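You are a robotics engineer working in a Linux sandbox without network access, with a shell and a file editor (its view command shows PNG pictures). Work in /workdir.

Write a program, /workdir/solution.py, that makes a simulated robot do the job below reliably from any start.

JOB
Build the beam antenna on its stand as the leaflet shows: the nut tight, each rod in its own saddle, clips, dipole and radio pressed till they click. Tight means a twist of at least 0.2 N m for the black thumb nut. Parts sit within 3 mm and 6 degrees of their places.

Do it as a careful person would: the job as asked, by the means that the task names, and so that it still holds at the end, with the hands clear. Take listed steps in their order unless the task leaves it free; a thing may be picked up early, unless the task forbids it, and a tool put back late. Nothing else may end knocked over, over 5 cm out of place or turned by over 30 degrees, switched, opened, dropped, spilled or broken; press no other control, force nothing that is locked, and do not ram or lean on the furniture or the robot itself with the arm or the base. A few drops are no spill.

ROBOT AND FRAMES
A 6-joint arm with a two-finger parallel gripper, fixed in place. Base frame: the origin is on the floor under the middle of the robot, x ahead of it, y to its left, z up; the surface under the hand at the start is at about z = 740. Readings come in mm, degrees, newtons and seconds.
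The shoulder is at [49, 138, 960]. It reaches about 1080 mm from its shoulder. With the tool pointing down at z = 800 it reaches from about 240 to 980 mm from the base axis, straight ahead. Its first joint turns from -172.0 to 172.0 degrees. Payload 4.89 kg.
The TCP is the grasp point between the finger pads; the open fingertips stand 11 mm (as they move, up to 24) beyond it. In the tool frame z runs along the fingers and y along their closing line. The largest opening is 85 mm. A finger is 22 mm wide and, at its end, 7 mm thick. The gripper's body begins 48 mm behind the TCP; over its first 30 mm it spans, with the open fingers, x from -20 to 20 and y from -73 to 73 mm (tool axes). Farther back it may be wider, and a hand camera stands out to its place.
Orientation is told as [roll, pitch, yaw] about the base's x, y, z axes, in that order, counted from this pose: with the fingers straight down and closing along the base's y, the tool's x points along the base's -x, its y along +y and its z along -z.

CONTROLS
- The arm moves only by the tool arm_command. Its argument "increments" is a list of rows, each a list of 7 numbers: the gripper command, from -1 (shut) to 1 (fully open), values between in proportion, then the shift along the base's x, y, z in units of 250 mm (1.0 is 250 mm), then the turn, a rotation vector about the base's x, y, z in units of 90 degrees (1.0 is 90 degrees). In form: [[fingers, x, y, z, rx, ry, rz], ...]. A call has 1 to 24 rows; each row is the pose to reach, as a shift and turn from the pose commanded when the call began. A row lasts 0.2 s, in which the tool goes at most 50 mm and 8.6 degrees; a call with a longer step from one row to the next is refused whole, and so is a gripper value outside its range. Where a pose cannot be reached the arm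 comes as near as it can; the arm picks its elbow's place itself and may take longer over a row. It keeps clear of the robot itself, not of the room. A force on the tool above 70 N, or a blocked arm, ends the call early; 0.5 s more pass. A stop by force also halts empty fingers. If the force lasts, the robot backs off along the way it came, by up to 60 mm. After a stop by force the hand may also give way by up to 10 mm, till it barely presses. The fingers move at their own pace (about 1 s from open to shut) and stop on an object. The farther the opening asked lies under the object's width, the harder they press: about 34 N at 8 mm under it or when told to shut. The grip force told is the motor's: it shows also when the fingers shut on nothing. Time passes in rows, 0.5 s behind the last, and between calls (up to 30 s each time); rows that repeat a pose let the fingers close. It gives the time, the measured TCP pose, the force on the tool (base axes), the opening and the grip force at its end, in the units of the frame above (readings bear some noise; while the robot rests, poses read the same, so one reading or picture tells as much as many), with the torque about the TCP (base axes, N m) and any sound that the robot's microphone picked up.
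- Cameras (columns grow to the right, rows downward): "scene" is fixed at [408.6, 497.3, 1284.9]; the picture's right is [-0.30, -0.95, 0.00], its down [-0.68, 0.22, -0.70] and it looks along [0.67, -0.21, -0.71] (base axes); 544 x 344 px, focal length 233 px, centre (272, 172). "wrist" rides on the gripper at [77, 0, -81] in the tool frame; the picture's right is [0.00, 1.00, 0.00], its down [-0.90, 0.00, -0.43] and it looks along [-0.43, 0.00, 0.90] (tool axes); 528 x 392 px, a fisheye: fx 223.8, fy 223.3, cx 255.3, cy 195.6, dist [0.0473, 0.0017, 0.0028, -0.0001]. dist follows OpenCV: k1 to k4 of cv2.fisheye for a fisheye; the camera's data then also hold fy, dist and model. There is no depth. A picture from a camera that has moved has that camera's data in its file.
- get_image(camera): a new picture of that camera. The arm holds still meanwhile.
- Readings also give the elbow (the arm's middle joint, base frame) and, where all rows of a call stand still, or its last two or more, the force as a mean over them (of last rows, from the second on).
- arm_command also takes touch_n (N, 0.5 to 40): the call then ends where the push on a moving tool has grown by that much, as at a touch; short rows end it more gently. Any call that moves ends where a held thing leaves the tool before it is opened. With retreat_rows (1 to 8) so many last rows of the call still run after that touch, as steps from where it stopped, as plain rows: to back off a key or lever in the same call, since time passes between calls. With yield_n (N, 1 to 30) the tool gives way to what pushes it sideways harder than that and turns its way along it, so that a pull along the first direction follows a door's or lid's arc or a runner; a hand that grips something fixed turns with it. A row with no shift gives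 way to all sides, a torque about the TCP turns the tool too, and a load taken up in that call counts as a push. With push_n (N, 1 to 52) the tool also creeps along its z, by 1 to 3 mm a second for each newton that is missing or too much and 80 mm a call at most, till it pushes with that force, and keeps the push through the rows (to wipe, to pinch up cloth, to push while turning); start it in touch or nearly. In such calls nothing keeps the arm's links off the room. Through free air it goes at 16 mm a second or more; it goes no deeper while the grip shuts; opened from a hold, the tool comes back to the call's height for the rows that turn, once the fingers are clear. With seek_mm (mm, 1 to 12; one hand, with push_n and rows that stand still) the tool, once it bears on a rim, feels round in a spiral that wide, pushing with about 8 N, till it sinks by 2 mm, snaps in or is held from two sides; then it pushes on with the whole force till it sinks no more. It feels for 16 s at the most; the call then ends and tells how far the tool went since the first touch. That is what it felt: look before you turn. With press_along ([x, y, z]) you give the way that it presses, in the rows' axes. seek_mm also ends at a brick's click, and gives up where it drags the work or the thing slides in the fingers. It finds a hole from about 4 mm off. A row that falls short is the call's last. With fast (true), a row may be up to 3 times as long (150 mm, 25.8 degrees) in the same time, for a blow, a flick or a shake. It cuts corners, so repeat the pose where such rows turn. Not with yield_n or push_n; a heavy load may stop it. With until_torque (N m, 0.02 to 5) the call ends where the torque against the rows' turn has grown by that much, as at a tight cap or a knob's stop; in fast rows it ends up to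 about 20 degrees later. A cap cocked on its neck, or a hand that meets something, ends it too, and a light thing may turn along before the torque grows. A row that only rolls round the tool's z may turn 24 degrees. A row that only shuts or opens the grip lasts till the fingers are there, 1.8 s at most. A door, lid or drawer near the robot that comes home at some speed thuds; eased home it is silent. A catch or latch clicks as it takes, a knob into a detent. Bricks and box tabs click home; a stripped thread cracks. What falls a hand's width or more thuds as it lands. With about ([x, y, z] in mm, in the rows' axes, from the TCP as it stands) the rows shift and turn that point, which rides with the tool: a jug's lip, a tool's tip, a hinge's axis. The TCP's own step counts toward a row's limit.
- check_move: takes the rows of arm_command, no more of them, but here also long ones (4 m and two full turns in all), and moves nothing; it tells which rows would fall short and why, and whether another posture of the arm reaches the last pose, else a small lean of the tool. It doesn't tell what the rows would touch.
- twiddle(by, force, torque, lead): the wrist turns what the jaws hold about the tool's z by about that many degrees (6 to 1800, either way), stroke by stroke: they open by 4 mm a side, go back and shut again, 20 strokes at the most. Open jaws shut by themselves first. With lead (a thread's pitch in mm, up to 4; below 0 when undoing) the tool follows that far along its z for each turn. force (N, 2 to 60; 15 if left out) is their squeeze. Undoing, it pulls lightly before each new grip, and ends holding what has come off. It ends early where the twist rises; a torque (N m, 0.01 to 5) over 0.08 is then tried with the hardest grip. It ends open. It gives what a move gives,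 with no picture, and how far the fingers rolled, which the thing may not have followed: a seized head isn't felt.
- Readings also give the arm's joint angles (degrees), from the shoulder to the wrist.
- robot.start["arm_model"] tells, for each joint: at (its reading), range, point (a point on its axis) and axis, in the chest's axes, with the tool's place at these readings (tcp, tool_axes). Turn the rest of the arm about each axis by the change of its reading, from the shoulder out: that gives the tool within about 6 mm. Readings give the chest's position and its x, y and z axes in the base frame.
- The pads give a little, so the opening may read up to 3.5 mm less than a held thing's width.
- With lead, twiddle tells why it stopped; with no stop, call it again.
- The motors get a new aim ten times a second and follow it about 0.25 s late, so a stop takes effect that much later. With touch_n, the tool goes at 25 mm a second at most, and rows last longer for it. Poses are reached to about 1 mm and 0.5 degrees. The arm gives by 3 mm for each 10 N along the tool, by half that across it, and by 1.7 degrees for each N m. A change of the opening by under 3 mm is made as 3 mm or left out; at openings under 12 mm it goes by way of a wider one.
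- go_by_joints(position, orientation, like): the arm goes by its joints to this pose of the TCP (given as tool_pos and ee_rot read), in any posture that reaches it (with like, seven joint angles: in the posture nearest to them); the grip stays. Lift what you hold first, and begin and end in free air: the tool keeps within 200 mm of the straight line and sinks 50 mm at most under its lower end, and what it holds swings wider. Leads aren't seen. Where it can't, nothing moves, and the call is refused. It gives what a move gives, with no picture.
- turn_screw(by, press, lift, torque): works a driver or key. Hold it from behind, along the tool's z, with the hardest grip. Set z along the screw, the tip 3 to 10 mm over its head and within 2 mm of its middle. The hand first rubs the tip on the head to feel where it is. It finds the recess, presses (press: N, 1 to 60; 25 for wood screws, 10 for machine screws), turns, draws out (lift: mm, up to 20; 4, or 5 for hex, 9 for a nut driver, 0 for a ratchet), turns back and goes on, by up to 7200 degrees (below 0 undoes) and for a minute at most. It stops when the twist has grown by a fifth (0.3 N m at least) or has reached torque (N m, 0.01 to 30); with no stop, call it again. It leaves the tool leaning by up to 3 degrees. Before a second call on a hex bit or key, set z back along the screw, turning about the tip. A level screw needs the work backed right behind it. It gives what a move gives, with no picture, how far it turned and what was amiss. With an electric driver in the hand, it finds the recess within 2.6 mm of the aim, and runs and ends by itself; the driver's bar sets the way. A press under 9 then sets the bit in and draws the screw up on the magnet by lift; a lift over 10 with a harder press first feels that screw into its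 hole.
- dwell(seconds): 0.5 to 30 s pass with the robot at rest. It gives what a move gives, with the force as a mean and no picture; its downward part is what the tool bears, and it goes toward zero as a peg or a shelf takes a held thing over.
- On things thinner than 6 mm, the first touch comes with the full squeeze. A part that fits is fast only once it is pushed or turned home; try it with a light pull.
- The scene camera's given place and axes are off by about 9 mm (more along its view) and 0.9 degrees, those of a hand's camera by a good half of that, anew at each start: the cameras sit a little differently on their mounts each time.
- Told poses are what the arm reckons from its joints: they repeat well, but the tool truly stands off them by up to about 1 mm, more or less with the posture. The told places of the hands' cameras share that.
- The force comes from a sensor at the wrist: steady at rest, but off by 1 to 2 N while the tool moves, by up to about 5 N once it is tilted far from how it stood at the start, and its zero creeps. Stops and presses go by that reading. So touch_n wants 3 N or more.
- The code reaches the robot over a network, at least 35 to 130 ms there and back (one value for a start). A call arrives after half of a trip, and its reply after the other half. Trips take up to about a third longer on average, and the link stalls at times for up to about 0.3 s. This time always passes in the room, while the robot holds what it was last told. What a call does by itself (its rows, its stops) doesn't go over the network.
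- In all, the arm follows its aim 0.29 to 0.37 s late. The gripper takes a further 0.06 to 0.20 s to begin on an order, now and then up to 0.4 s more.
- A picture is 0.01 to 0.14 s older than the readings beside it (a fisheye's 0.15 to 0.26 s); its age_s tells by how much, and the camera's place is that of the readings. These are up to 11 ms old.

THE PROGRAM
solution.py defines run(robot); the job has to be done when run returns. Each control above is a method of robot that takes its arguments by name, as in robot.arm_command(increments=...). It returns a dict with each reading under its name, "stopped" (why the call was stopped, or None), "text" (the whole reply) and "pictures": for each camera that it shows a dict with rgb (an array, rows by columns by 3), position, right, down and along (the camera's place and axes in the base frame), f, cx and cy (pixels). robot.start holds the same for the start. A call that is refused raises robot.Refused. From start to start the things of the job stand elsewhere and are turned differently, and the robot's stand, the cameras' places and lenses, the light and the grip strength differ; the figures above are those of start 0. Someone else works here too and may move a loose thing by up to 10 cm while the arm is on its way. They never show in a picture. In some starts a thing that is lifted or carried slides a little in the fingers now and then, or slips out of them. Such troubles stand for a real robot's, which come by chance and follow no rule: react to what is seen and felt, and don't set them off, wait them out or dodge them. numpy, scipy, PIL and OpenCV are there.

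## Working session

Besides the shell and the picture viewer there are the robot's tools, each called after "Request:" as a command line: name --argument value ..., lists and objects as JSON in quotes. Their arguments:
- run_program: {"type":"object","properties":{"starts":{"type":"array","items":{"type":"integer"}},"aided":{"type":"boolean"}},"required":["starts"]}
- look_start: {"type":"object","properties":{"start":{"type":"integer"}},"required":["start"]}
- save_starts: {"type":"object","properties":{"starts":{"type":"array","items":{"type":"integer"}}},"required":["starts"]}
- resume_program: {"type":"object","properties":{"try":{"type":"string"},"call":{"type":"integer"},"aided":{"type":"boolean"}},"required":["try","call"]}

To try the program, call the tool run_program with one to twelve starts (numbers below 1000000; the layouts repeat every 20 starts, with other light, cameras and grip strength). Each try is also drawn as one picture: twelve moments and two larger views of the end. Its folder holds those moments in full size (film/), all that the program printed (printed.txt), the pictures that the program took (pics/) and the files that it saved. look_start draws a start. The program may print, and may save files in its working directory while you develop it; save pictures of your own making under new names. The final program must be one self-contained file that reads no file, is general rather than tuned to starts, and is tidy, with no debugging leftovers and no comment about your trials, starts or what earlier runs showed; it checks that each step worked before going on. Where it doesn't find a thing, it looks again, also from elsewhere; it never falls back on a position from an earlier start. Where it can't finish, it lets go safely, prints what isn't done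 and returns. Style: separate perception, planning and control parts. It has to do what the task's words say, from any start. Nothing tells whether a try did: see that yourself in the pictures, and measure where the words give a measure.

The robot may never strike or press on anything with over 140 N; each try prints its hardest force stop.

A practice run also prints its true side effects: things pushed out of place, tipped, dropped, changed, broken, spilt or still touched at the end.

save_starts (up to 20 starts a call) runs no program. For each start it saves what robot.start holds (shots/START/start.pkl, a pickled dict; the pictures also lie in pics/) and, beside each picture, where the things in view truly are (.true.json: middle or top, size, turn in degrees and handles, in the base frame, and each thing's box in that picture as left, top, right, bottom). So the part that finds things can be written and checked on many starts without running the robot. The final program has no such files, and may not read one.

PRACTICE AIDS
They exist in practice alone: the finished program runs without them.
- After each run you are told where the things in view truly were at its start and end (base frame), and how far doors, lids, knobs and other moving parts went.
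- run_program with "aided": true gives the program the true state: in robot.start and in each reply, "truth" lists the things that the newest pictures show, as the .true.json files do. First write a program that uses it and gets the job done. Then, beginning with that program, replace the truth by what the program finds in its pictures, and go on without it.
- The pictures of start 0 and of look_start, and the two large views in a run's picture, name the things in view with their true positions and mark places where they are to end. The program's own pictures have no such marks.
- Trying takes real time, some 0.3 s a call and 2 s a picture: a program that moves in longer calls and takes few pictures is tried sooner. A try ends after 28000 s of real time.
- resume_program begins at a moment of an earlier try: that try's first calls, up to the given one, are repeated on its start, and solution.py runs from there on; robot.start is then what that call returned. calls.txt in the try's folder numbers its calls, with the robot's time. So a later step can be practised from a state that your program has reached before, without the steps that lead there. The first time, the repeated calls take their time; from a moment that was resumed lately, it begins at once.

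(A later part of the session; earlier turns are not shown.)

```bash
cd /workdir && cat src/00_head.py src/10_geometry.py src/20_shapes.py src/30_camera.py
```

```text
"""Builds the beam antenna on its stand, as the leaflet shows."""

import itertools
import math
from dataclasses import dataclass, replace
from functools import lru_cache

import cv2
import numpy as np
from scipy import ndimage
from scipy.spatial import cKDTree
from scipy.spatial.transform import Rotation

# ----------------------------------------------------------------------------
# Geometry: rigid poses are 4x4 matrices; lengths in mm, angles in degrees.
# ----------------------------------------------------------------------------

UP = np.array([0.0, 0.0, 1.0])


def turn(x=0.0, y=0.0, z=0.0):
    """The pose that turns by the rotation vector (x, y, z)."""
    pose = np.eye(4)
    pose[:3, :3] = cv2.Rodrigues(np.radians([x, y, z]))[0]
    return pose


def shift(x=0.0, y=0.0, z=0.0):
    pose = np.eye(4)
    pose[:3, 3] = x, y, z
    return pose


def twist(step):
    """The pose of a 6-vector: a shift, then a rotation vector."""
    return shift(*step[:3]) @ turn(*step[3:])


def untwist(pose):
    return np.r_[pose[:3, 3], Rotation.from_matrix(pose[:3, :3]).as_rotvec(degrees=True)]


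def inverse(pose):
    result = np.eye(4)
    result[:3, :3] = pose[:3, :3].T
    result[:3, 3] = -pose[:3, :3].T @ pose[:3, 3]
    return result


def apply(pose, points):
    return np.asarray(points, float) @ pose[:3, :3].T + pose[:3, 3]


def upright(x, y, z, yaw=0.0):
    return shift(x, y, z) @ turn(z=yaw)


def raised(pose, height):
    return shift(z=height) @ pose


def yaw_of(pose):
    return math.degrees(math.atan2(pose[1, 0], pose[0, 0]))


def wrap(angle, period=360.0):
    return (angle + period / 2) % period - period / 2


def unit(vectors):
    vectors = np.asarray(vectors, float)
    return vectors / np.maximum(np.linalg.norm(vectors, axis=-1, keepdims=True), 1e-9)


def distance(a, b):
    return float(np.linalg.norm(a[:3, 3] - b[:3, 3]))


def angle_between(a, b):
    return math.degrees(math.acos(np.clip(np.dot(unit(a), unit(b)), -1.0, 1.0)))


class Solid:
    """A prism along its own z with a rounded rectangle for its section.

    `look` names the colour by which its outline is found in pictures;
    without one it only hides things and stands in the way.
    """

    def __init__(self, pose, half, radius=0.0, look=None):
        self.pose, self.half = pose, np.asarray(half, float)
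        self.radius, self.look = radius, look

    def moved(self, pose):
        return Solid(pose @ self.pose, self.half, self.radius, self.look)

    def gap(self, points):
        """Signed distance of points from the surface."""
        local = np.abs((points - self.pose[:3, 3]) @ self.pose[:3, :3]) - self.half
        flat = local[..., :2] + self.radius
        side = (np.linalg.norm(np.maximum(flat, 0), axis=-1)
                + np.minimum(flat.max(-1), 0) - self.radius)
        cap = local[..., 2]
        return (np.hypot(np.maximum(side, 0), np.maximum(cap, 0))
                + np.minimum(np.maximum(side, cap), 0))

    def blocks(self, eye, points, grow=0.0):
        """Which of the sight lines from eye to points pass through it."""
        start = (eye - self.pose[:3, 3]) @ self.pose[:3, :3]
        way = (points - eye) @ self.pose[:3, :3]
        way = np.where(np.abs(way) < 1e-9, 1e-9, way)
        half = self.half + grow
        if half.min() <= 0:
            return np.zeros(len(points), bool)
        one, other = (-half - start) / way, (half - start) / way
        enter = np.maximum(np.minimum(one, other).max(1), 0.0)
        leave = np.minimum(np.maximum(one, other).min(1), 1.0)
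        if self.radius > 0:
            reach = np.linalg.norm(self.half[:2] - self.radius) + self.radius + grow
            a = (way[:, :2] ** 2).sum(1)
            b = way[:, :2] @ start[:2]
            root = b * b - a * (start[:2] @ start[:2] - reach ** 2)
            span = np.sqrt(np.maximum(root, 0))
            enter, leave = np.maximum(enter, (-b - span) / a), np.minimum(leave, (-b + span) / a)
        return enter < leave

    def section(self, step):
        """Points round the section, with their outward normals."""
        core = self.half[:2] - self.radius
        points, normals = [], []
        for quarter, signs in enumerate(((1, 1), (-1, 1), (-1, -1), (1, -1))):
            normal = np.array([(1, 0), (0, 1), (-1, 0), (0, -1)][quarter], float)
            along = np.array([-normal[1], normal[0]])
            length = abs(along @ core)
            for share in spaced(2 * length, step):
                points.append(normal * self.half[:2] + along * length * (2 * share - 1))
                normals.append(normal)
            for share in spaced(self.radius * math.pi / 2, step):
                angle = (quarter + share) * math.pi / 2
                normals.append(np.array([math.cos(angle), math.sin(angle)]))
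                points.append(core * signs + self.radius * normals[-1])
        return np.reshape(points, (-1, 2)), np.reshape(normals, (-1, 2))

    def skin(self, step):
        """Points spread over the surface."""
        ring = self.section(step)[0]
        corner = self.half[:2] - 0.3 * self.radius
        ring = np.vstack([ring, corner * [(1, 1), (-1, 1), (-1, -1), (1, -1)]])
        levels = np.linspace(-self.half[2], self.half[2], 2 + int(2 * self.half[2] / step))
        points = [np.c_[ring, np.full(len(ring), z)] for z in levels]
        for scale in spaced(self.half[:2].min(), step):
            points += [np.c_[ring * scale, np.full(len(ring), z)] for z in levels[[0, -1]]]
        return apply(self.pose, np.vstack(points))

    def contour(self, eye, step):
        """Its outline as seen from eye: points, tangents and outward directions."""
        eye = (eye - self.pose[:3, 3]) @ self.pose[:3, :3]
        ring, normals = self.section(step)
        facing = ((eye[:2] - ring) * normals).sum(1) > 0
        points, tangents, outs = [], [], []
        for cap in (1, -1):
            on = facing != (cap * eye[2] > self.half[2])
            zero = np.zeros(on.sum())
            points.append(np.c_[ring[on], zero + cap * self.half[2]])
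            tangents.append(np.c_[-normals[on, 1], normals[on, 0], zero])
            outs.append(np.c_[normals[on], zero + cap])
        levels = self.half[2] * (2 * spaced(2 * self.half[2], step) - 1)
        for signs in np.array(((1, 1), (-1, 1), (-1, -1), (1, -1))):
            centre = (self.half[:2] - self.radius) * signs
            sight = eye[:2] - centre
            spread = math.acos(min(self.radius / max(np.linalg.norm(sight), 1e-9), 1.0))
            for angle in math.atan2(sight[1], sight[0]) + np.array([-spread, spread]):
                normal = np.array([math.cos(angle), math.sin(angle)])
                if spread > 0 and (normal * signs > 0).all():
                    foot = np.tile(centre + self.radius * normal, (len(levels), 1))
                    points.append(np.c_[foot, levels])
                    tangents.append(np.tile(UP, (len(levels), 1)))
                    outs.append(np.tile(np.r_[normal, 0.0], (len(levels), 1)))
        axes = self.pose[:3, :3].T
        return apply(self.pose, np.vstack(points)), np.vstack(tangents) @ axes, np.vstack(outs) @ axes


def spaced(length, step):
    """Shares of a length that stand about a step apart."""
    count = int(round(length / step))
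    return (np.arange(count) + 0.5) / max(count, 1)


def block(x, y, z, radius=0.0, look=None):
    """A box from its ranges along x, y and z."""
    low, high = np.sort([x, y, z], axis=1).T
    return Solid(shift(*(low + high) / 2), (high - low) / 2, radius, look)


def post(x, y, z, radius, look=None):
    """An upright cylinder at (x, y) over the range z."""
    return block((x - radius, x + radius), (y - radius, y + radius), z, radius, look)


def bar(y, z, radius, look=None):
    """A cylinder that lies along y, over the range y, at height z."""
    return post(0, 0, y, radius, look).moved(shift(z=z) @ turn(x=-90))


def placed(solids, pose):
    return [solid.moved(pose) for solid in solids]


# ----------------------------------------------------------------------------
# The kit and the hand. A part's origin is the middle of its underside (a
# rod's: the middle of its axis); x runs along the boom, towards its short rods.
# ----------------------------------------------------------------------------

BENCH_Z = 740.0
HEAD_Z = 55.0                # the stand's head, which bears the boom
STUD_Z = 78.5
PIN_X = 19.0
BAR_Z = 15.0                 # heights on the boom
GROOVE_Z = 18.0
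SADDLE_Z = 24.0
PAD_X, PAD_Z = -95.0, 17.0
SADDLE_X = {"red": -150.0, "yellow": -40.0, "green": 42.0, "blue": 96.0, "purple": 150.0}
ROD_LENGTH = {"red": 168.0, "yellow": 146.0, "green": 138.0, "blue": 130.0, "purple": 122.0}
ROD_REST_Z = 19.5            # a rod's axis over the bench, on the rod rest
HOLDER_Z = 17.0              # the radio's holder
DIPOLE_Z = 20.0
FULL_OPENING = 85.0


@dataclass(frozen=True, eq=False)
class Kind:
    """What a part looks like and how it may lie."""
    name: str
    solids: list
    look: str                # the colour by which it is first spotted
    period: float            # it is the same after this turn about z; 0 if it is round
    rests: tuple             # its poses over the bench as it may lie there
    proof: float = 0.8       # so much of its outline must be seen to believe in it


def disc(x, z, radius, look):
    return post(x, 0, (z - 0.01, z + 0.01), radius, look)


def boom_solids():
    solids = [block((-168, 168), (-10, 10), (0, BAR_Z)),
              block((PAD_X - 17, PAD_X + 17), (-10, 10), (BAR_Z, PAD_Z)),
              disc(0, BAR_Z, 3.3, "dark"), disc(PIN_X, BAR_Z, 2.7, "dark")]
    for x in SADDLE_X.values():
        solids.append(block((x - 4, x + 4), (-10, 10), (BAR_Z, GROOVE_Z), look="dark"))
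        for side in (1, -1):
            solids += [block((x + 3.4 * side, x + 14 * side), (-10, 10), (BAR_Z, SADDLE_Z), look="dark"),
                       post(x + 9 * side, 0, (SADDLE_Z, SADDLE_Z + 5), 2, "dark")]
    return solids + [post(PAD_X + 10 * side, 0, (PAD_Z, PAD_Z + 7), 2.5) for side in (1, -1)]


def rod_kind(colour):
    half = ROD_LENGTH[colour] / 2 - 0.5
    solids = [bar((-half, half), 0, 2.9, colour), bar((12.6, 26), 0, 5.8, colour),
              bar((-26, -12.6), 0, 5.8, colour)]
    return Kind(colour + " rod", solids, colour, 180, (shift(z=ROD_REST_Z), shift(z=6.0)))


FLAT = (shift(),)
STAND = Kind("stand", [block((-44.7, 44.7), (-39.7, 39.7), (2.4, 5.6), 2, "dark"), post(0, 0, (5, 51), 10),
                       block((-25.8, 25.8), (-11.8, 11.8), (51, HEAD_Z + 0.3), look="dark"),
                       post(0, 0, (HEAD_Z, STUD_Z), 3)], "dark", 180, FLAT)
BOOM = Kind("boom", boom_solids(), "dark", 360, FLAT)
NUT = Kind("nut", [post(0, 0, (3.7, 14.2), 13.8, "dark"), post(0, 0, (0, 3.7), 9)], "dark", 0, FLAT, 0.85)
RODS = {colour: rod_kind(colour) for colour in SADDLE_X}
CLIP = Kind("clip", [block((-13.8, 13.8), (-7.85, 7.85), (0.5, 13), 2, "orange")], "orange", 180, FLAT, 0.65)
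DIPOLE = Kind("dipole", [block((-16.9, 16.9), (-13.9, 13.9), (0, DIPOLE_Z), 3, "plain"),
                         bar((14, 77.6), 11.3, 2.6, "brass"), bar((-77.6, -14), 11.3, 2.6, "brass"),
                         disc(0, DIPOLE_Z + 0.3, 5.3, "brass")], "brass", 180, FLAT, 0.62)
RADIO = Kind("radio", [post(0, 0, (6.8, 39.3), 9.7, "teal"), post(0, 0, (4.8, 6.8), 9.8, "dark"),
                       post(0, 0, (0, 4.8), 9.7, "teal"), post(0, 0, (39.3, 42), 7.5),
                       disc(0, 42.2, 4.85, "dark"), post(0, 0, (-9, 0), 2.7)], "teal", 0, (shift(z=HOLDER_Z),), 0.72)
ROD_REST = [block((-85, 85), (-50, 50), (0, 10)), block((-85, 85), (39, 47), (0, 21)),
            block((-85, 85), (-47, -39), (0, 21))]
HOLDER = [post(0, 0, (0, HOLDER_Z), 29)]

# The leaflet's order, with each part's seat on the boom.
SEATS = ([(BOOM, shift()), (NUT, shift(z=BAR_Z))]
         + [(RODS[colour], shift(x, 0, GROOVE_Z + 2.7)) for colour, x in SADDLE_X.items()]
         + [(CLIP, shift(x, 0, SADDLE_Z - 1)) for x in SADDLE_X.values()]
         + [(DIPOLE, shift(PAD_X, 0, PAD_Z)), (RADIO, shift(PAD_X, 0, PAD_Z + DIPOLE_Z))])


def finger_length(opening):
    """How far the fingertips stand beyond the TCP; they swing back as they open."""
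    return float(np.interp(opening, (0, 17, 30, 50, 70, 85), (24.6, 24.1, 23.3, 20.6, 15.9, 11.0)))


def hand_solids(opening, with_camera=True):
    """The hand in the tool frame."""
    tip, inner = finger_length(opening), opening / 2
    solids = [block((-20, 20), (-73, 73), (-78, -48)), post(0, 0, (-260, -72), 41)]
    for side in (1, -1):
        solids += [block((-11, 11), (side * inner, side * (inner + 7)), (tip - 38, tip)),
                   block((-8, 8), (side * (inner + 7), side * (inner + 15)), (tip - 38, tip - 4)),
                   block((-19, 19), (side * (inner + 3), side * (inner + 20)), (-48, tip - 36)),
                   block((-15, 15), (side * (inner + 15), side * min(inner + 42, 73)), (-48, tip - 41))]
    if with_camera:
        solids += [block((40, 100), (-25, 25), (-125, -68)), block((-64, -35), (-25, 25), (-140, -78))]
    return solids


# ----------------------------------------------------------------------------
# Perception: the hand camera and the fitting of shapes to its pictures.
# ----------------------------------------------------------------------------

class Mount:
    """Where the hand camera sits: as the robot tells it, and the fitted correction."""

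    def __init__(self):
        self.error = np.zeros(6)
        self._told = []

    def tool(self, camera, reading):
        """The tool's pose that goes with a told camera pose, free of one reading's noise."""
        self._told.append(inverse(reading) @ camera)
        first = self._told[0]
        mean = np.mean([untwist(inverse(first) @ told) for told in self._told], axis=0)
        return camera @ inverse(first @ twist(mean))


def told_camera_pose(picture):
    pose = shift(*picture["position"])
    axes = np.array([picture["right"], picture["down"], picture["along"]], float).T
    left, _, right = np.linalg.svd(axes)
    pose[:3, :3] = left @ right
    return pose


class View:
    """One picture of the hand camera, with the hand as it stood."""

    def __init__(self, picture, mount, tool, opening):
        self.rgb = np.asarray(picture["rgb"], np.float32)
        self.mount, self.opening = mount, opening
        self.told = told_camera_pose(picture)
        self.tool = mount.tool(self.told, tool)
        self.focal = np.array([picture["f"], picture.get("fy", picture["f"])], float)
        self.centre = np.array([picture["cx"], picture["cy"]], float)
        self.lens = np.r_[1.0, picture["dist"]][::-1]
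        self.covers = placed(hand_solids(opening, with_camera=False), tool)
        self.white = self._white()

    def _white(self):
        """The colour of the grey bench, scaled to a mean of one."""
        rows, columns = self.rgb.shape[:2]
        pixels = self.rgb[rows // 6:rows // 2 + 30:3, columns // 5:-columns // 5:3].reshape(-1, 3)
        level = pixels.mean(1)
        tint = pixels / np.maximum(level, 1.0)[:, None]
        grey = (level > 45) & (level < 235) & (tint[:, 0] - tint[:, 2] < 0.22) & (np.ptp(tint, axis=1) < 0.4)
        return np.median(tint[grey], axis=0) if grey.sum() > 200 else np.ones(3, np.float32)

    def camera(self, error=None):
        return self.told @ twist(self.mount.error if error is None else error)

    @property
    def eye(self):
        return self.camera()[:3, 3]

    def project(self, points, error=None):
        camera = self.camera(error)
        local = (points - camera[:3, 3]) @ camera[:3, :3]
        off = np.maximum(np.hypot(local[..., 0], local[..., 1]), 1e-9)
        angle = np.arctan2(off, local[..., 2])
        scale = angle * np.polyval(self.lens, angle ** 2) / off
        return self.centre + self.focal * local[..., :2] * scale[..., None]

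    def ray(self, pixels):
        flat = (np.asarray(pixels, float) - self.centre) / self.focal
        bent = np.maximum(np.linalg.norm(flat, axis=-1, keepdims=True), 1e-9)
        angle = bent
        for _ in range(8):
            angle = bent / np.polyval(self.lens, angle ** 2)
        local = np.concatenate([flat * np.sin(angle) / bent, np.cos(angle)], axis=-1)
        return local @ self.camera()[:3, :3].T

    def framed(self, pixels, margin=6):
        rows, columns = self.rgb.shape[:2]
        inside = (pixels > margin).all(-1) & (pixels < np.array([columns, rows]) - margin).all(-1)
        return inside & (np.linalg.norm(pixels - self.centre, axis=-1) < 1.08 * self.focal[0])

    def shows(self, points, others=(), margin=1.5):
        """Which points lie in the picture with neither the hand nor other solids before them."""
        seen = self.framed(self.project(points))
        for solid in [*self.covers, *others]:
            seen &= ~solid.blocks(self.eye, points, margin)
        return seen

    def sample(self, pixels, smooth=cv2.INTER_CUBIC):
        """White-balanced colours at a 2-D array of pixel positions."""
        pixels = pixels.astype(np.float32)
        return cv2.remap(self.rgb, pixels[..., 0], pixels[..., 1], smooth,
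                         borderMode=cv2.BORDER_REPLICATE) / self.white


# Across the outline of a thing, this mix of red, green and blue falls outwards.
EDGE_MIX = {
    "dark": (-0.3, -0.5, -0.2),
    "orange": (1.0, -0.5, -0.5),
    "red": (1.0, -0.8, -0.2),
    "yellow": (0.4, 0.6, -1.0),
    "green": (-0.8, 1.0, -0.2),
    "blue": (-0.7, -0.3, 1.0),
    "purple": (0.3, -1.0, 0.7),
    "teal": (-1.0, 0.5, 0.5),
    "brass": (0.6, 0.4, -1.0),
    "plain": (0.3, 0.5, 0.2),
}
EDGE_STEP = 0.5


class Outline:
    """A shape's visible outline in one view, and the edges found across it."""

    def __init__(self, view, solids, pose, reach, others=()):
        self.view = view
        self.points, tangents, outs, self.looks = self._visible(solids, pose, others)
        self.count = len(self.points)
        if not self.count:
            return
        world = apply(pose, self.points)
        self.pixels = view.project(world)
        along = unit(view.project(world + 0.2 * tangents @ pose[:3, :3].T) - self.pixels)
        normals = np.c_[-along[:, 1], along[:, 0]]
        outward = view.project(world + 0.2 * outs @ pose[:3, :3].T) - self.pixels
        self.normals = normals * np.where((normals * outward).sum(1) < 0, -1, 1)[:, None]
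        self._scan(along, reach)

    def _visible(self, solids, pose, others):
        eye = apply(inverse(pose), self.view.eye)
        step = max(1.2, np.linalg.norm(eye) / 110)
        pieces = [(solid.look, *solid.contour(eye, step)) for solid in solids if solid.look]
        looks = np.concatenate([[piece[0]] * len(piece[1]) for piece in pieces])
        points, tangents, outs = (np.vstack([piece[k] for piece in pieces]) for k in (1, 2, 3))
        sight = unit(points - eye)
        aside = unit(np.cross(sight, tangents))
        aside *= np.sign((aside * outs).sum(1))[:, None]
        beside = points + 0.6 * step * aside
        seen = self.view.shows(apply(pose, points), others)
        seen &= np.linalg.norm(np.cross(sight, tangents), axis=1) > 0.3
        for solid in solids:
            seen &= ~solid.blocks(eye, points - 0.8 * sight, -0.2)
            alike = looks == solid.look
            seen[alike] &= ~solid.blocks(eye, (beside + 150 * sight)[alike])
        return points[seen], tangents[seen], outs[seen], looks[seen]

    def _scan(self, along, reach):
        """Measures how steeply each point's colour falls along its normal."""
        self.offsets = np.arange(-reach - 3, reach + 3 + EDGE_STEP / 2, EDGE_STEP)
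        line = self.pixels[:, None] + self.offsets[None, :, None] * self.normals[:, None]
        colours = sum(self.view.sample(line + side * along[:, None]) for side in (-0.8, 0, 0.8)) / 3
        signal = np.einsum("nkc,nc->nk", colours, np.array([EDGE_MIX[look] for look in self.looks]))
        fall = -ndimage.gaussian_filter1d(signal, 0.7 / EDGE_STEP, axis=1, order=1, mode="nearest")
        plain = self.looks == "plain"
        fall[plain] = np.abs(fall[plain])
        level = ndimage.uniform_filter1d(colours.mean(2), 7, axis=1, mode="nearest")
        self.fall = fall / EDGE_STEP
        self.strength = np.clip(self.fall / (0.09 * level + 3.0), 0, None)

    def support(self, moves):
        """How well edges bear out the outline when its points move so far along their normals."""
        index = np.rint((moves - self.offsets[0]) / EDGE_STEP).astype(int)
        found = np.tanh(self.strength)[np.arange(self.count), np.clip(index, 0, len(self.offsets) - 1)]
        return (found * (index >= 0) * (index < len(self.offsets))).sum(-1)

    def edges(self, reach):
        """For each point, the offset of the best edge within reach and how sure it is."""
        left, middle, right = self.fall[:, :-2], self.fall[:, 1:-1], self.fall[:, 2:]
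        offsets, strength = self.offsets[1:-1], self.strength[:, 1:-1]
        peak = (middle >= left) & (middle > right) & (np.abs(offsets) <= reach)
        best = np.argmax(peak * strength * np.exp(-(offsets / reach) ** 2), axis=1)
        pick = np.arange(self.count), best
        bend = np.minimum(left[pick] - 2 * middle[pick] + right[pick], -1e-6)
        found = offsets[best] + EDGE_STEP * np.clip(0.5 * (left[pick] - right[pick]) / bend, -1, 1)
        return found, peak[pick] * np.clip((strength[pick] - 0.3) / 0.7, 0, 1)

    def across(self, pose, error=None):
        """How far another pose or mount error moves the points along their normals."""
        return ((self.view.project(apply(pose, self.points), error) - self.pixels) * self.normals).sum(1)

    def slopes(self, pose):
        moves = [self.across(pose @ twist(0.05 * axis)) for axis in np.eye(6)]
        return (moves - self.across(pose)).T / 0.05

    def mount_slopes(self, pose):
        moves = [self.across(pose, self.view.mount.error + 0.05 * axis) for axis in np.eye(6)]
        return (moves - self.across(pose)).T / 0.05


@dataclass
class Fit:
    pose: np.ndarray
    share: float
    count: int

    def good(self, share=0.5, count=15):
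        return self.share >= share and self.count >= count


def edge_weights(found, sure, tolerance):
    return sure / (1 + (found / tolerance) ** 2) ** 2


def search_pose(views, solids, pose, spans, others=()):
    """Tries a grid of poses; spans gives the half range of each of the six freedoms."""
    outlines = [o for o in (Outline(view, solids, pose, 14, others) for view in views) if o.count]
    if not outlines:
        return pose
    slopes = [outline.slopes(pose) for outline in outlines]
    pixels_per_unit = np.maximum(np.percentile(np.abs(np.vstack(slopes)), 90, axis=0), 1e-3)
    axes = [np.linspace(-span, span, 1 + 2 * min(math.ceil(span * rate), 8))
            for span, rate in zip(spans, pixels_per_unit)]
    steps = np.stack(np.meshgrid(*axes, indexing="ij"), -1).reshape(-1, 6)
    scores = sum(outline.support(steps @ slope.T) for outline, slope in zip(outlines, slopes))
    return pose @ twist(steps[np.argmax(scores)])


def refine_pose(views, solids, pose, freedom, others=(), anchor=None):
    """Fits a shape to the edges; freedom is the spread allowed about the anchor's six axes."""
    anchor = pose if anchor is None else anchor
    stiffness = 1 / np.maximum(freedom, 1e-3) ** 2
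    share, count = 0.0, 0
    for reach in (3.0, 2.5, 2.0, 1.5, 1.5):
        outlines = [o for o in (Outline(view, solids, pose, reach, others) for view in views) if o.count]
        if not outlines:
            return Fit(pose, 0.0, 0)
        found, sure = np.hstack([outline.edges(reach) for outline in outlines])
        slopes = np.vstack([outline.slopes(pose) for outline in outlines])
        slopes = np.c_[slopes, np.ones(len(slopes))]
        prior, off = np.r_[stiffness, 1 / 0.3 ** 2], np.r_[untwist(inverse(anchor) @ pose), 0.0]
        step = np.zeros(7)
        for _ in range(4):
            weights = edge_weights(found - slopes @ step, sure, reach / 2) / 0.7 ** 2
            step = np.linalg.solve((slopes.T * weights) @ slopes + np.diag(prior),
                                   (slopes.T * weights) @ found - prior * off)
        pose = pose @ twist(step[:6])
        share, count = float(np.mean(sure * (np.abs(found - slopes @ step) < 0.9))), len(found)
    return Fit(pose, share, count)
```

```bash
cd /workdir && cat src/40_finder.py src/42_calibrate.py src/44_scene.py src/50_reach.py
```

```text
# ----------------------------------------------------------------------------
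# Perception: finding parts on the bench and in the hand.
# ----------------------------------------------------------------------------

# Hue (degrees), its tolerance, and the least saturation.
COLOURS = {
    "red": (0, 11, 0.35),
    "orange": (20, 9, 0.52),
    "yellow": (44, 8, 0.45),
    "brass": (44, 10, 0.22),
    "green": (130, 24, 0.16),
    "teal": (176, 16, 0.30),
    "blue": (223, 18, 0.28),
    "purple": (277, 24, 0.20),
}
LYING = np.array([20.0, 20.0, 0.3, 0.0, 0.0, 20.0])


def colour_score(colours, look):
    """From 0 to 1: how well white-balanced colours (rows, columns, 3) match a look."""
    hue, saturation, value = cv2.split(cv2.cvtColor(np.clip(colours, 0, None).astype(np.float32),
                                                    cv2.COLOR_RGB2HSV))
    middle, tolerance, low = COLOURS[look]
    return (np.clip(2.0 - 1.5 * np.abs(wrap(hue - middle)) / tolerance, 0, 1)
            * np.clip((saturation - low) / 0.12 + 0.5, 0, 1) * (value > 22))


class Plan:
    """A view laid flat on level planes round a point; columns run along x, rows along y."""

    def __init__(self, view, middle, radius, cell):
        self.view, self.cell = view, cell
        steps = np.arange(-radius, radius + cell / 2, cell)
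        self.xy = np.stack(np.meshgrid(middle[0] + steps, middle[1] + steps), -1)
        self._clear = self._clear_pixels()

    def _clear_pixels(self):
        rows, columns = self.view.rgb.shape[:2]
        pixels = np.stack(np.meshgrid(np.arange(1.5, columns, 4), np.arange(1.5, rows, 4)), -1)
        far = self.view.eye + 400 * self.view.ray(pixels.reshape(-1, 2))
        clear = self.view.shows(far).reshape(pixels.shape[:2]).astype(np.uint8)
        return cv2.resize(clear, (columns, rows), interpolation=cv2.INTER_NEAREST)

    def layer(self, z):
        """The colours on the plane at height z, and where they are to be trusted."""
        points = np.dstack([self.xy, np.full(self.xy.shape[:2], z)])
        pixels = self.view.project(points).astype(np.float32)
        seen = cv2.remap(self._clear, pixels[..., 0], pixels[..., 1], cv2.INTER_NEAREST) > 0
        seen &= unit(self.view.eye - points)[..., 2] > 0.5
        return self.view.sample(pixels, cv2.INTER_LINEAR), seen

    def score(self, z, look):
        """From 0 to 1 where the plane at height z shows a look; NaN where it isn't seen."""
        colours, seen = self.layer(z)
        if look != "dark":
            return np.where(seen, colour_score(colours, look), np.nan)
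        level = colours.max(2)
        coarse = cv2.resize(level, None, fx=self.cell / 8, fy=self.cell / 8, interpolation=cv2.INTER_AREA)
        ground = ndimage.gaussian_filter(ndimage.percentile_filter(coarse, 65, size=17), 2)
        ground = cv2.resize(ground, level.shape[::-1], interpolation=cv2.INTER_LINEAR)
        grey = np.ptp(colours, axis=2) < 0.3 * level + 6
        return np.where(seen, np.clip((0.85 - level / (ground + 1)) / 0.3, 0, 1) * grey, np.nan)

    def bare(self):
        """1 where the bench shows plain and grey, 0 where it doesn't; NaN where it isn't seen."""
        colours, seen = self.layer(BENCH_Z)
        level = colours.mean(2) + 10
        smooth = ndimage.gaussian_gradient_magnitude(np.log(level), 1.0) < 0.035
        grey = ndimage.uniform_filter(np.ptp(colours, axis=2) / level, 3) < 0.2
        return np.where(seen, smooth & grey, np.nan)


def footprint(solids, look, cell):
    """Points inside the coloured parts of a shape seen from above, and in a band round them."""
    points = np.vstack([solid.skin(cell) for solid in solids if solid.look == look])
    points = points[points[:, 2] < points[:, 2].min() + 45]
    size = int(np.linalg.norm(points[:, :2], axis=1).max() / cell + 12 / cell)
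    mask = np.zeros((2 * size + 1, 2 * size + 1), bool)
    index = np.rint(points[:, :2] / cell).astype(int) + size
    mask[index[:, 1], index[:, 0]] = True
    mask = ndimage.binary_closing(mask)
    away = ndimage.distance_transform_edt(~mask) * cell
    band = (away > 2.5) & (away < 8)
    return mask.astype(np.float32), band.astype(np.float32), np.percentile(points[:, 2], (15, 85))


def spot(plan, kind, rest, count):
    """Rough poses where a kind's footprint best matches its colour, the best first."""
    inside, band, heights = footprint(placed(kind.solids, rest), kind.look, plan.cell)
    score = np.mean([plan.score(BENCH_Z + z, kind.look) for z in heights], axis=0)
    score = np.nan_to_num(score - 0.4).astype(np.float32)
    template = inside / inside.sum() - band / band.sum()
    size = len(template) // 2
    turns = math.ceil(math.radians(kind.period) * size / 2.5)
    best, best_yaw = np.full(score.shape, -1.0, np.float32), np.zeros(score.shape)
    for yaw in np.linspace(0, kind.period, max(turns, 1), endpoint=False):
        turned = cv2.warpAffine(template, cv2.getRotationMatrix2D((size, size), -yaw, 1), template.shape)
        match = cv2.filter2D(score, -1, turned, borderType=cv2.BORDER_CONSTANT)
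        best_yaw[match > best] = yaw
        best = np.maximum(best, match)
    peaks = np.argwhere((best == ndimage.maximum_filter(best, int(18 / plan.cell))) & (best > 0.22))
    peaks = sorted(map(tuple, peaks), key=lambda peak: -best[peak])[:count]
    return [upright(*plan.xy[peak], BENCH_Z, best_yaw[peak]) @ rest for peak in peaks]


def freedom_of(kind, freedom):
    """Takes the meaningless turn away from a round part's freedoms."""
    return np.asarray(freedom, float) * [1, 1, 1, 1, 1, kind.period > 0]


def colour_share(view, kind, pose, others=()):
    """How much of what the view shows of a shape has its colour."""
    if kind.look not in COLOURS:
        return 1.0
    outline = Outline(view, kind.solids, pose, 1, others)
    if not outline.count or not (outline.looks == kind.look).any():
        return 0.0
    inner = (outline.pixels - 1.5 * outline.normals)[outline.looks == kind.look]
    return float(np.mean(colour_score(view.sample(inner[None]), kind.look) > 0.3))


def seen_share(view, kind, pose, others=()):
    points = np.vstack([solid.skin(6) for solid in kind.solids if solid.look])
    return float(np.mean(view.shows(apply(pose, points), others, 0.0)))


def fit_lying(views, kind, pose, others=(), freedom=LYING):
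    """Fits a part that lies within a few millimetres of a pose."""
    size = max(np.linalg.norm(solid.pose[:2, 3]) + solid.half.max() for solid in kind.solids)
    spans = freedom_of(kind, (5, 5, 0, 0, 0, math.degrees(3.5 / size)))
    start = search_pose(views, kind.solids, pose, spans, others)
    return refine_pose(views, kind.solids, start, freedom_of(kind, freedom), others)


def find(view, kind, middle, radius, others=(), count=4, freedom=LYING):
    """All things of a kind that the view shows round a point, the surest first."""
    cell = max(1.0, (view.eye[2] - BENCH_Z) / 200) * (2 if kind in (BOOM, STAND) else 1)
    plan = Plan(view, middle, radius, cell)
    fits = []
    for rest in kind.rests:
        for rough in spot(plan, kind, rest, count):
            fit = fit_lying([view], kind, rough, others, freedom)
            if (fit.good(0.55) and seen_share(view, kind, fit.pose, others) > 0.45
                    and colour_share(view, kind, fit.pose, others) > 0.5):
                fits.append(fit)
    return sorted(fits, key=lambda fit: -fit.share)


# ----------------------------------------------------------------------------
# Perception: the stand, which also serves to find how the camera is mounted.
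# ----------------------------------------------------------------------------

ANY_HEIGHT = np.array([20.0, 20.0, 10.0, 0.0, 0.0, 20.0])


def find_stand(view, middle, radius):
    """The stand's pose as one view shows it, whatever the mount's error; else None."""
    fits = [fit for fit in find(view, STAND, middle, radius, count=3, freedom=ANY_HEIGHT) if fit.good(0.75)]
    return fits[0].pose if fits else None


def fit_mount(views, poses):
    """Fits the mount's error and the stand together; poses are the stand's as each view shows it."""
    mount = views[0].mount
    stand = upright(*np.mean([pose[:2, 3] for pose in poses], axis=0), BENCH_Z, yaw_of(poses[0]))
    poses = [pose @ turn(z=180 * round((yaw_of(stand) - yaw_of(pose)) / 180)) for pose in poses]
    prior = 1 / np.array([50, 50, 1e-3, 1e-3, 1e-3, 50, 10, 10, 15, 1.5, 1.5, 1.5, 0.3]) ** 2
    for reach in (2.0, 2.5, 1.5, 1.5):
        outlines = [Outline(view, STAND.solids, pose, reach) for view, pose in zip(views, poses)]
        found, sure = np.hstack([outline.edges(reach) for outline in outlines])
        weights, bias = edge_weights(found, sure, reach / 2), 0.0
        for _ in range(4):
            misses = found - bias - np.hstack([outline.across(stand) for outline in outlines])
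            slopes = np.vstack([np.c_[o.slopes(stand), o.mount_slopes(stand), np.ones(o.count)]
                                for o in outlines])
            step = np.linalg.solve((slopes.T * weights) @ slopes + np.diag(prior),
                                   (slopes.T * weights) @ misses - prior * np.r_[np.zeros(6), mount.error, bias])
            stand, mount.error, bias = stand @ twist(step[:6]), mount.error + step[6:12], bias + step[12]
        poses = [stand] * len(views)
    return Fit(stand, float(np.mean(sure * (np.abs(misses) < 0.9))), len(found))


def pin_glint(views, stand):
    """How much the place of the locating pin stands out from the stand's dark head."""
    points = apply(stand, post(PIN_X, 0, (HEAD_Z + 2, HEAD_Z + 7), 2).skin(1))
    glint = 0.0
    for view in views:
        if view.shows(points, placed(STAND.solids[-1:], stand)).all():
            levels = view.sample(view.project(points)[None])[0].mean(1)
            glint += levels.std() / (levels.mean() + 10)
    return glint


def toward_pin(views, stand):
    """The stand's pose with its x towards the locating pin."""
    return max(stand, stand @ turn(z=180), key=lambda pose: pin_glint(views, pose))


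# ----------------------------------------------------------------------------
# Perception: what is known about the bench.
# ----------------------------------------------------------------------------

@dataclass(eq=False)
class Part:
    kind: Kind
    seat: np.ndarray         # its place on the boom
    pose: np.ndarray = None  # None while its place isn't known
    mounted: bool = False    # it sits on its seat,
    fast: bool = False       # and is pressed or screwed home


def lookalikes(kind, pose):
    """The poses in which a part looks just the same."""
    period = kind.period or 30
    return [pose @ turn(z=yaw) for yaw in np.arange(0, 360, period)]


class Scene:
    """The stand, the parts and what else stands on the bench."""

    MAP_CELL = 4.0

    def __init__(self):
        self.stand = None
        self.parts = [Part(kind, seat) for kind, seat in SEATS]
        self.boom = self.parts[0]
        self.fixtures = {}
        self.mirages = []        # (kind, pose) of things that were seen, but weren't there
        self.lost_at = []        # where parts were last known to be
        self.bench = None

    def goal(self, part):
        """Where a part is to end."""
        base = self.boom.pose if self.boom.mounted else self.stand @ shift(z=HEAD_Z)
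        return base @ part.seat

    def things(self, without=()):
        """(solids, pose) of all that is known to stand about."""
        return ([(STAND.solids, self.stand), *self.fixtures.values()]
                + [(part.kind.solids, part.pose) for part in self.parts
                   if part.pose is not None and part not in without])

    def screens(self, without, point, radius=120.0):
        """The solids round a point that may hide a part there."""
        solids = [solid for shape, pose in self.things(without) for solid in placed(shape, pose)]
        return [solid for solid in solids if solid.gap(point) < radius]

    def missing(self):
        return [part for part in self.parts if part.pose is None]

    def _vacant(self, kind, pose):
        """Whether no known thing, and nothing mistaken before, takes up this place."""
        core = apply(pose, kind.solids[0].pose[:3, 3])
        taken = [(STAND.solids, self.stand)] + [(p.kind.solids, p.pose) for p in self.parts if p.pose is not None]
        return (all(solid.gap(core) > 5 for shape, at in taken for solid in placed(shape, at))
                and all(other is not kind or distance(pose, at) > 10 for other, at in self.mirages))

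    def lose(self, part, last_pose):
        self.lost_at = [last_pose[:2, 3]]
        part.pose, part.mounted, part.fast = None, False, False

    def search(self, views, overviews):
        """Looks in these views for the parts whose places aren't known."""
        kinds = dict.fromkeys(part.kind for part in self.missing())
        for kind in sorted(kinds, key=lambda kind: kind in (NUT, DIPOLE)):
            for view in views:
                wanted = [part for part in self.missing() if part.kind is kind]
                for part, pose in zip(wanted, self._sightings(view, kind, overviews) if wanted else ()):
                    part.pose = pose
        self._note_fixtures()

    def _sightings(self, view, kind, overviews):
        """Poses at which a view shows a thing of this kind, and the other overviews agree."""
        fits = []
        for fit in find(view, kind, view.tool[:2, 3], 360, count=10 if kind in (CLIP, NUT) else 3):
            if fit.good(kind.proof - 0.15) and self._vacant(kind, fit.pose):
                screens = self.screens((), fit.pose[:3, 3])
                witnesses = [other for other in overviews if other is view or (
                    unit(other.eye - fit.pose[:3, 3])[2] > 0.65 and seen_share(other, kind, fit.pose, screens) > 0.7)]
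                if len(witnesses) > 1:
                    fits.append(refine_pose(witnesses, kind.solids, fit.pose, freedom_of(kind, LYING), screens))
        for fit in sorted(fits, key=lambda fit: -fit.share):
            if fit.good(kind.proof - 0.1) and self._vacant(kind, fit.pose):
                yield fit.pose

    def _note_fixtures(self):
        """The rod rest and the radio's holder are known by the parts that lie on them."""
        rods = [part.pose for part in self.parts if part.kind in RODS.values() and part.pose is not None
                and not part.mounted and part.pose[2, 3] > BENCH_Z + ROD_REST_Z - 4]
        if len(rods) == len(RODS):
            middle = np.mean([pose[:2, 3] for pose in rods], axis=0)
            self.fixtures["rest"] = ROD_REST, upright(*middle, BENCH_Z, yaw_of(rods[0]))
        radio = self.parts[-1]
        if radio.pose is not None and not radio.mounted and radio.pose[2, 3] > BENCH_Z + HOLDER_Z - 3:
            self.fixtures["holder"] = HOLDER, upright(*radio.pose[:2, 3], BENCH_Z)

    def refit(self, view, part):
        """Makes sure that a loose part lies about where it was; notes its exact place."""
        screens = self.screens([part], part.pose[:3, 3])
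        fit = fit_lying([view], part.kind, part.pose, screens)
        if not fit.good(0.6) or colour_share(view, part.kind, fit.pose, screens) < 0.5:
            return False
        part.pose = fit.pose
        return True

    def seated(self, views, part):
        """Whether the views show a part on its seat."""
        goal = self.goal(part)
        fit = refine_pose(views, part.kind.solids, part.pose, freedom_of(part.kind, SEATED),
                          self.screens([part], goal[:3, 3], 250))
        return fit.good() and np.linalg.norm((fit.pose - goal)[:2, 3]) < 2.5

    def refit_boom(self, views):
        """The boom has some play on the stand: notes how it is turned."""
        screens = self.screens([self.boom], self.boom.pose[:3, 3], 250)
        fit = refine_pose(views, BOOM.solids, self.boom.pose, (0.5, 0.5, 0.1, 0, 0, 2), screens)
        if fit.good():
            self.boom.pose = fit.pose

    def sighted_goal(self, view, part, goal, held):
        """A goal as a view from right above it shows it, which takes out the arm's own errors."""
        screens = placed(part.kind.solids, view.tool @ held)
        if part is self.boom:
            solids, base = STAND.solids, self.stand
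        else:
            solids, base = BOOM.solids, self.boom.pose
            screens += self.screens([part, self.boom], goal[:3, 3], 250)
        fit = refine_pose([view], solids, base, (1, 1, 0.3, 0, 0, 0.3), screens)
        return fit.pose @ inverse(base) @ goal if fit.good() else goal

    def map_bench(self, overviews):
        """Maps the bench: its cells' places, and how far each is from anything but bare bench."""
        plans = [Plan(view, self.stand[:2, 3], 700, self.MAP_CELL) for view in overviews]
        votes = np.array([plan.bare() for plan in plans])
        bare = np.nansum(votes, axis=0) > 0.6 * np.maximum(np.isfinite(votes).sum(0), 1)
        patches = ndimage.label(ndimage.binary_opening(bare, iterations=3))[0]
        bench = patches == np.argmax(np.bincount(patches.ravel())[1:]) + 1
        self.bench = plans[0].xy, ndimage.distance_transform_edt(bench) * self.MAP_CELL


SEATED = np.array([1.5, 1.5, 0.5, 0.0, 0.0, 2.0])
SNUG = np.array([1.5, 0.3, 0.5, 0.2, 0.3, 0.5])
SLID = np.array([6.0, 0.4, 4.0, 0.3, 12.0, 0.5])


def fit_held(view, kind, held):
    """Fits a part between the fingers; held and the fit's pose are in the tool frame."""
    pads = shift(z=finger_length(view.opening) - 6)
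    shape = inverse(pads) @ held
    solids, start = placed(kind.solids, shape), view.tool @ pads
    fit = refine_pose([view], solids, start, SNUG)
    if not fit.good(0.8):
        moved = search_pose([view], solids, start, (7, 0, 5, 0, 12, 0))
        slid = refine_pose([view], solids, moved, SLID, anchor=start)
        fit = slid if slid.share > fit.share + 0.1 else fit
    return Fit(inverse(view.tool) @ fit.pose @ shape, fit.share, fit.count)


# ----------------------------------------------------------------------------
# Planning: where the hand can go.
# ----------------------------------------------------------------------------

DOWN = turn(y=180)           # the tool's axes with the fingers straight down


def hand_at(x, y, z, yaw=0.0):
    return upright(x, y, z, yaw) @ DOWN


def near(a, b, length, angle):
    off = untwist(inverse(a) @ b)
    return np.linalg.norm(off[:3]) <= length and np.linalg.norm(off[3:]) <= angle


class Reach:
    """The limits that the arm's length and its wrist set to the hand."""

    def __init__(self, start):
        model = start["arm_model"]
        points = np.array(model["point"]) + start["chest position"]
        across = np.array(model["axis"][1])
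        flat = points - np.outer((points - points[0]) @ across, across)
        self.shoulder = points[0]
        self.side = (points[6] - points[0]) @ across
        self.length = np.linalg.norm(flat[3] - flat[1]) + np.linalg.norm(flat[4] - flat[3])
        self.link = abs((points[6] - points[5]) @ unit(model["axis"][5]))
        self.hand = abs((np.array(model["tcp"]) + start["chest position"] - points[5]) @ unit(model["axis"][6]))
        self.roll_limit = model["range"][6][1]

    def posture(self, pose):
        """The first joint's angle, the wrist's roll, and how far the arm is stretched (1 at most)."""
        wrist = pose[:3, 3] - self.hand * pose[:3, 2] - self.shoulder
        swing = math.atan2(wrist[1], wrist[0]) - math.asin(min(self.side / math.hypot(*wrist[:2]), 1.0))
        across = np.array([-math.sin(swing), math.cos(swing), 0.0])
        link = unit(np.cross(pose[:3, 2], across))
        roll = math.atan2(-pose[:3, 0] @ np.cross(pose[:3, 2], link), -pose[:3, 0] @ link)
        stretch = np.linalg.norm(wrist - self.link * link - self.side * across) / self.length
        return math.degrees(swing), math.degrees(roll), stretch

    def allows(self, pose):
        _, roll, stretch = self.posture(pose)
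        return abs(roll) < self.roll_limit - 12 and 0.35 < stretch < 0.992

    def line(self, start, end, step, turn_step):
        """Poses along a straight line after start; the hand turns the way that the wrist can."""
        (swing, roll, _), (end_swing, end_roll, _) = self.posture(start), self.posture(end)
        guess = (end_swing - end_roll) - (swing - roll)
        spin = guess + wrap(heading(end) - heading(start) - guess)
        lean = untwist(inverse(start) @ turn(z=-spin) @ end)[3:]
        count = math.ceil(max(distance(start, end) / step, math.hypot(spin, *lean) / turn_step, 1))
        poses = []
        for share in np.arange(1, count + 1) / count:
            poses.append(turn(z=share * spin) @ start @ turn(*share * lean))
            poses[-1][:3, 3] = start[:3, 3] + share * (end - start)[:3, 3]
        return poses


def heading(tool):
    """The hand's yaw, told by its closing line, which always stays about level."""
    return math.degrees(math.atan2(-tool[0, 1], tool[1, 1]))
```

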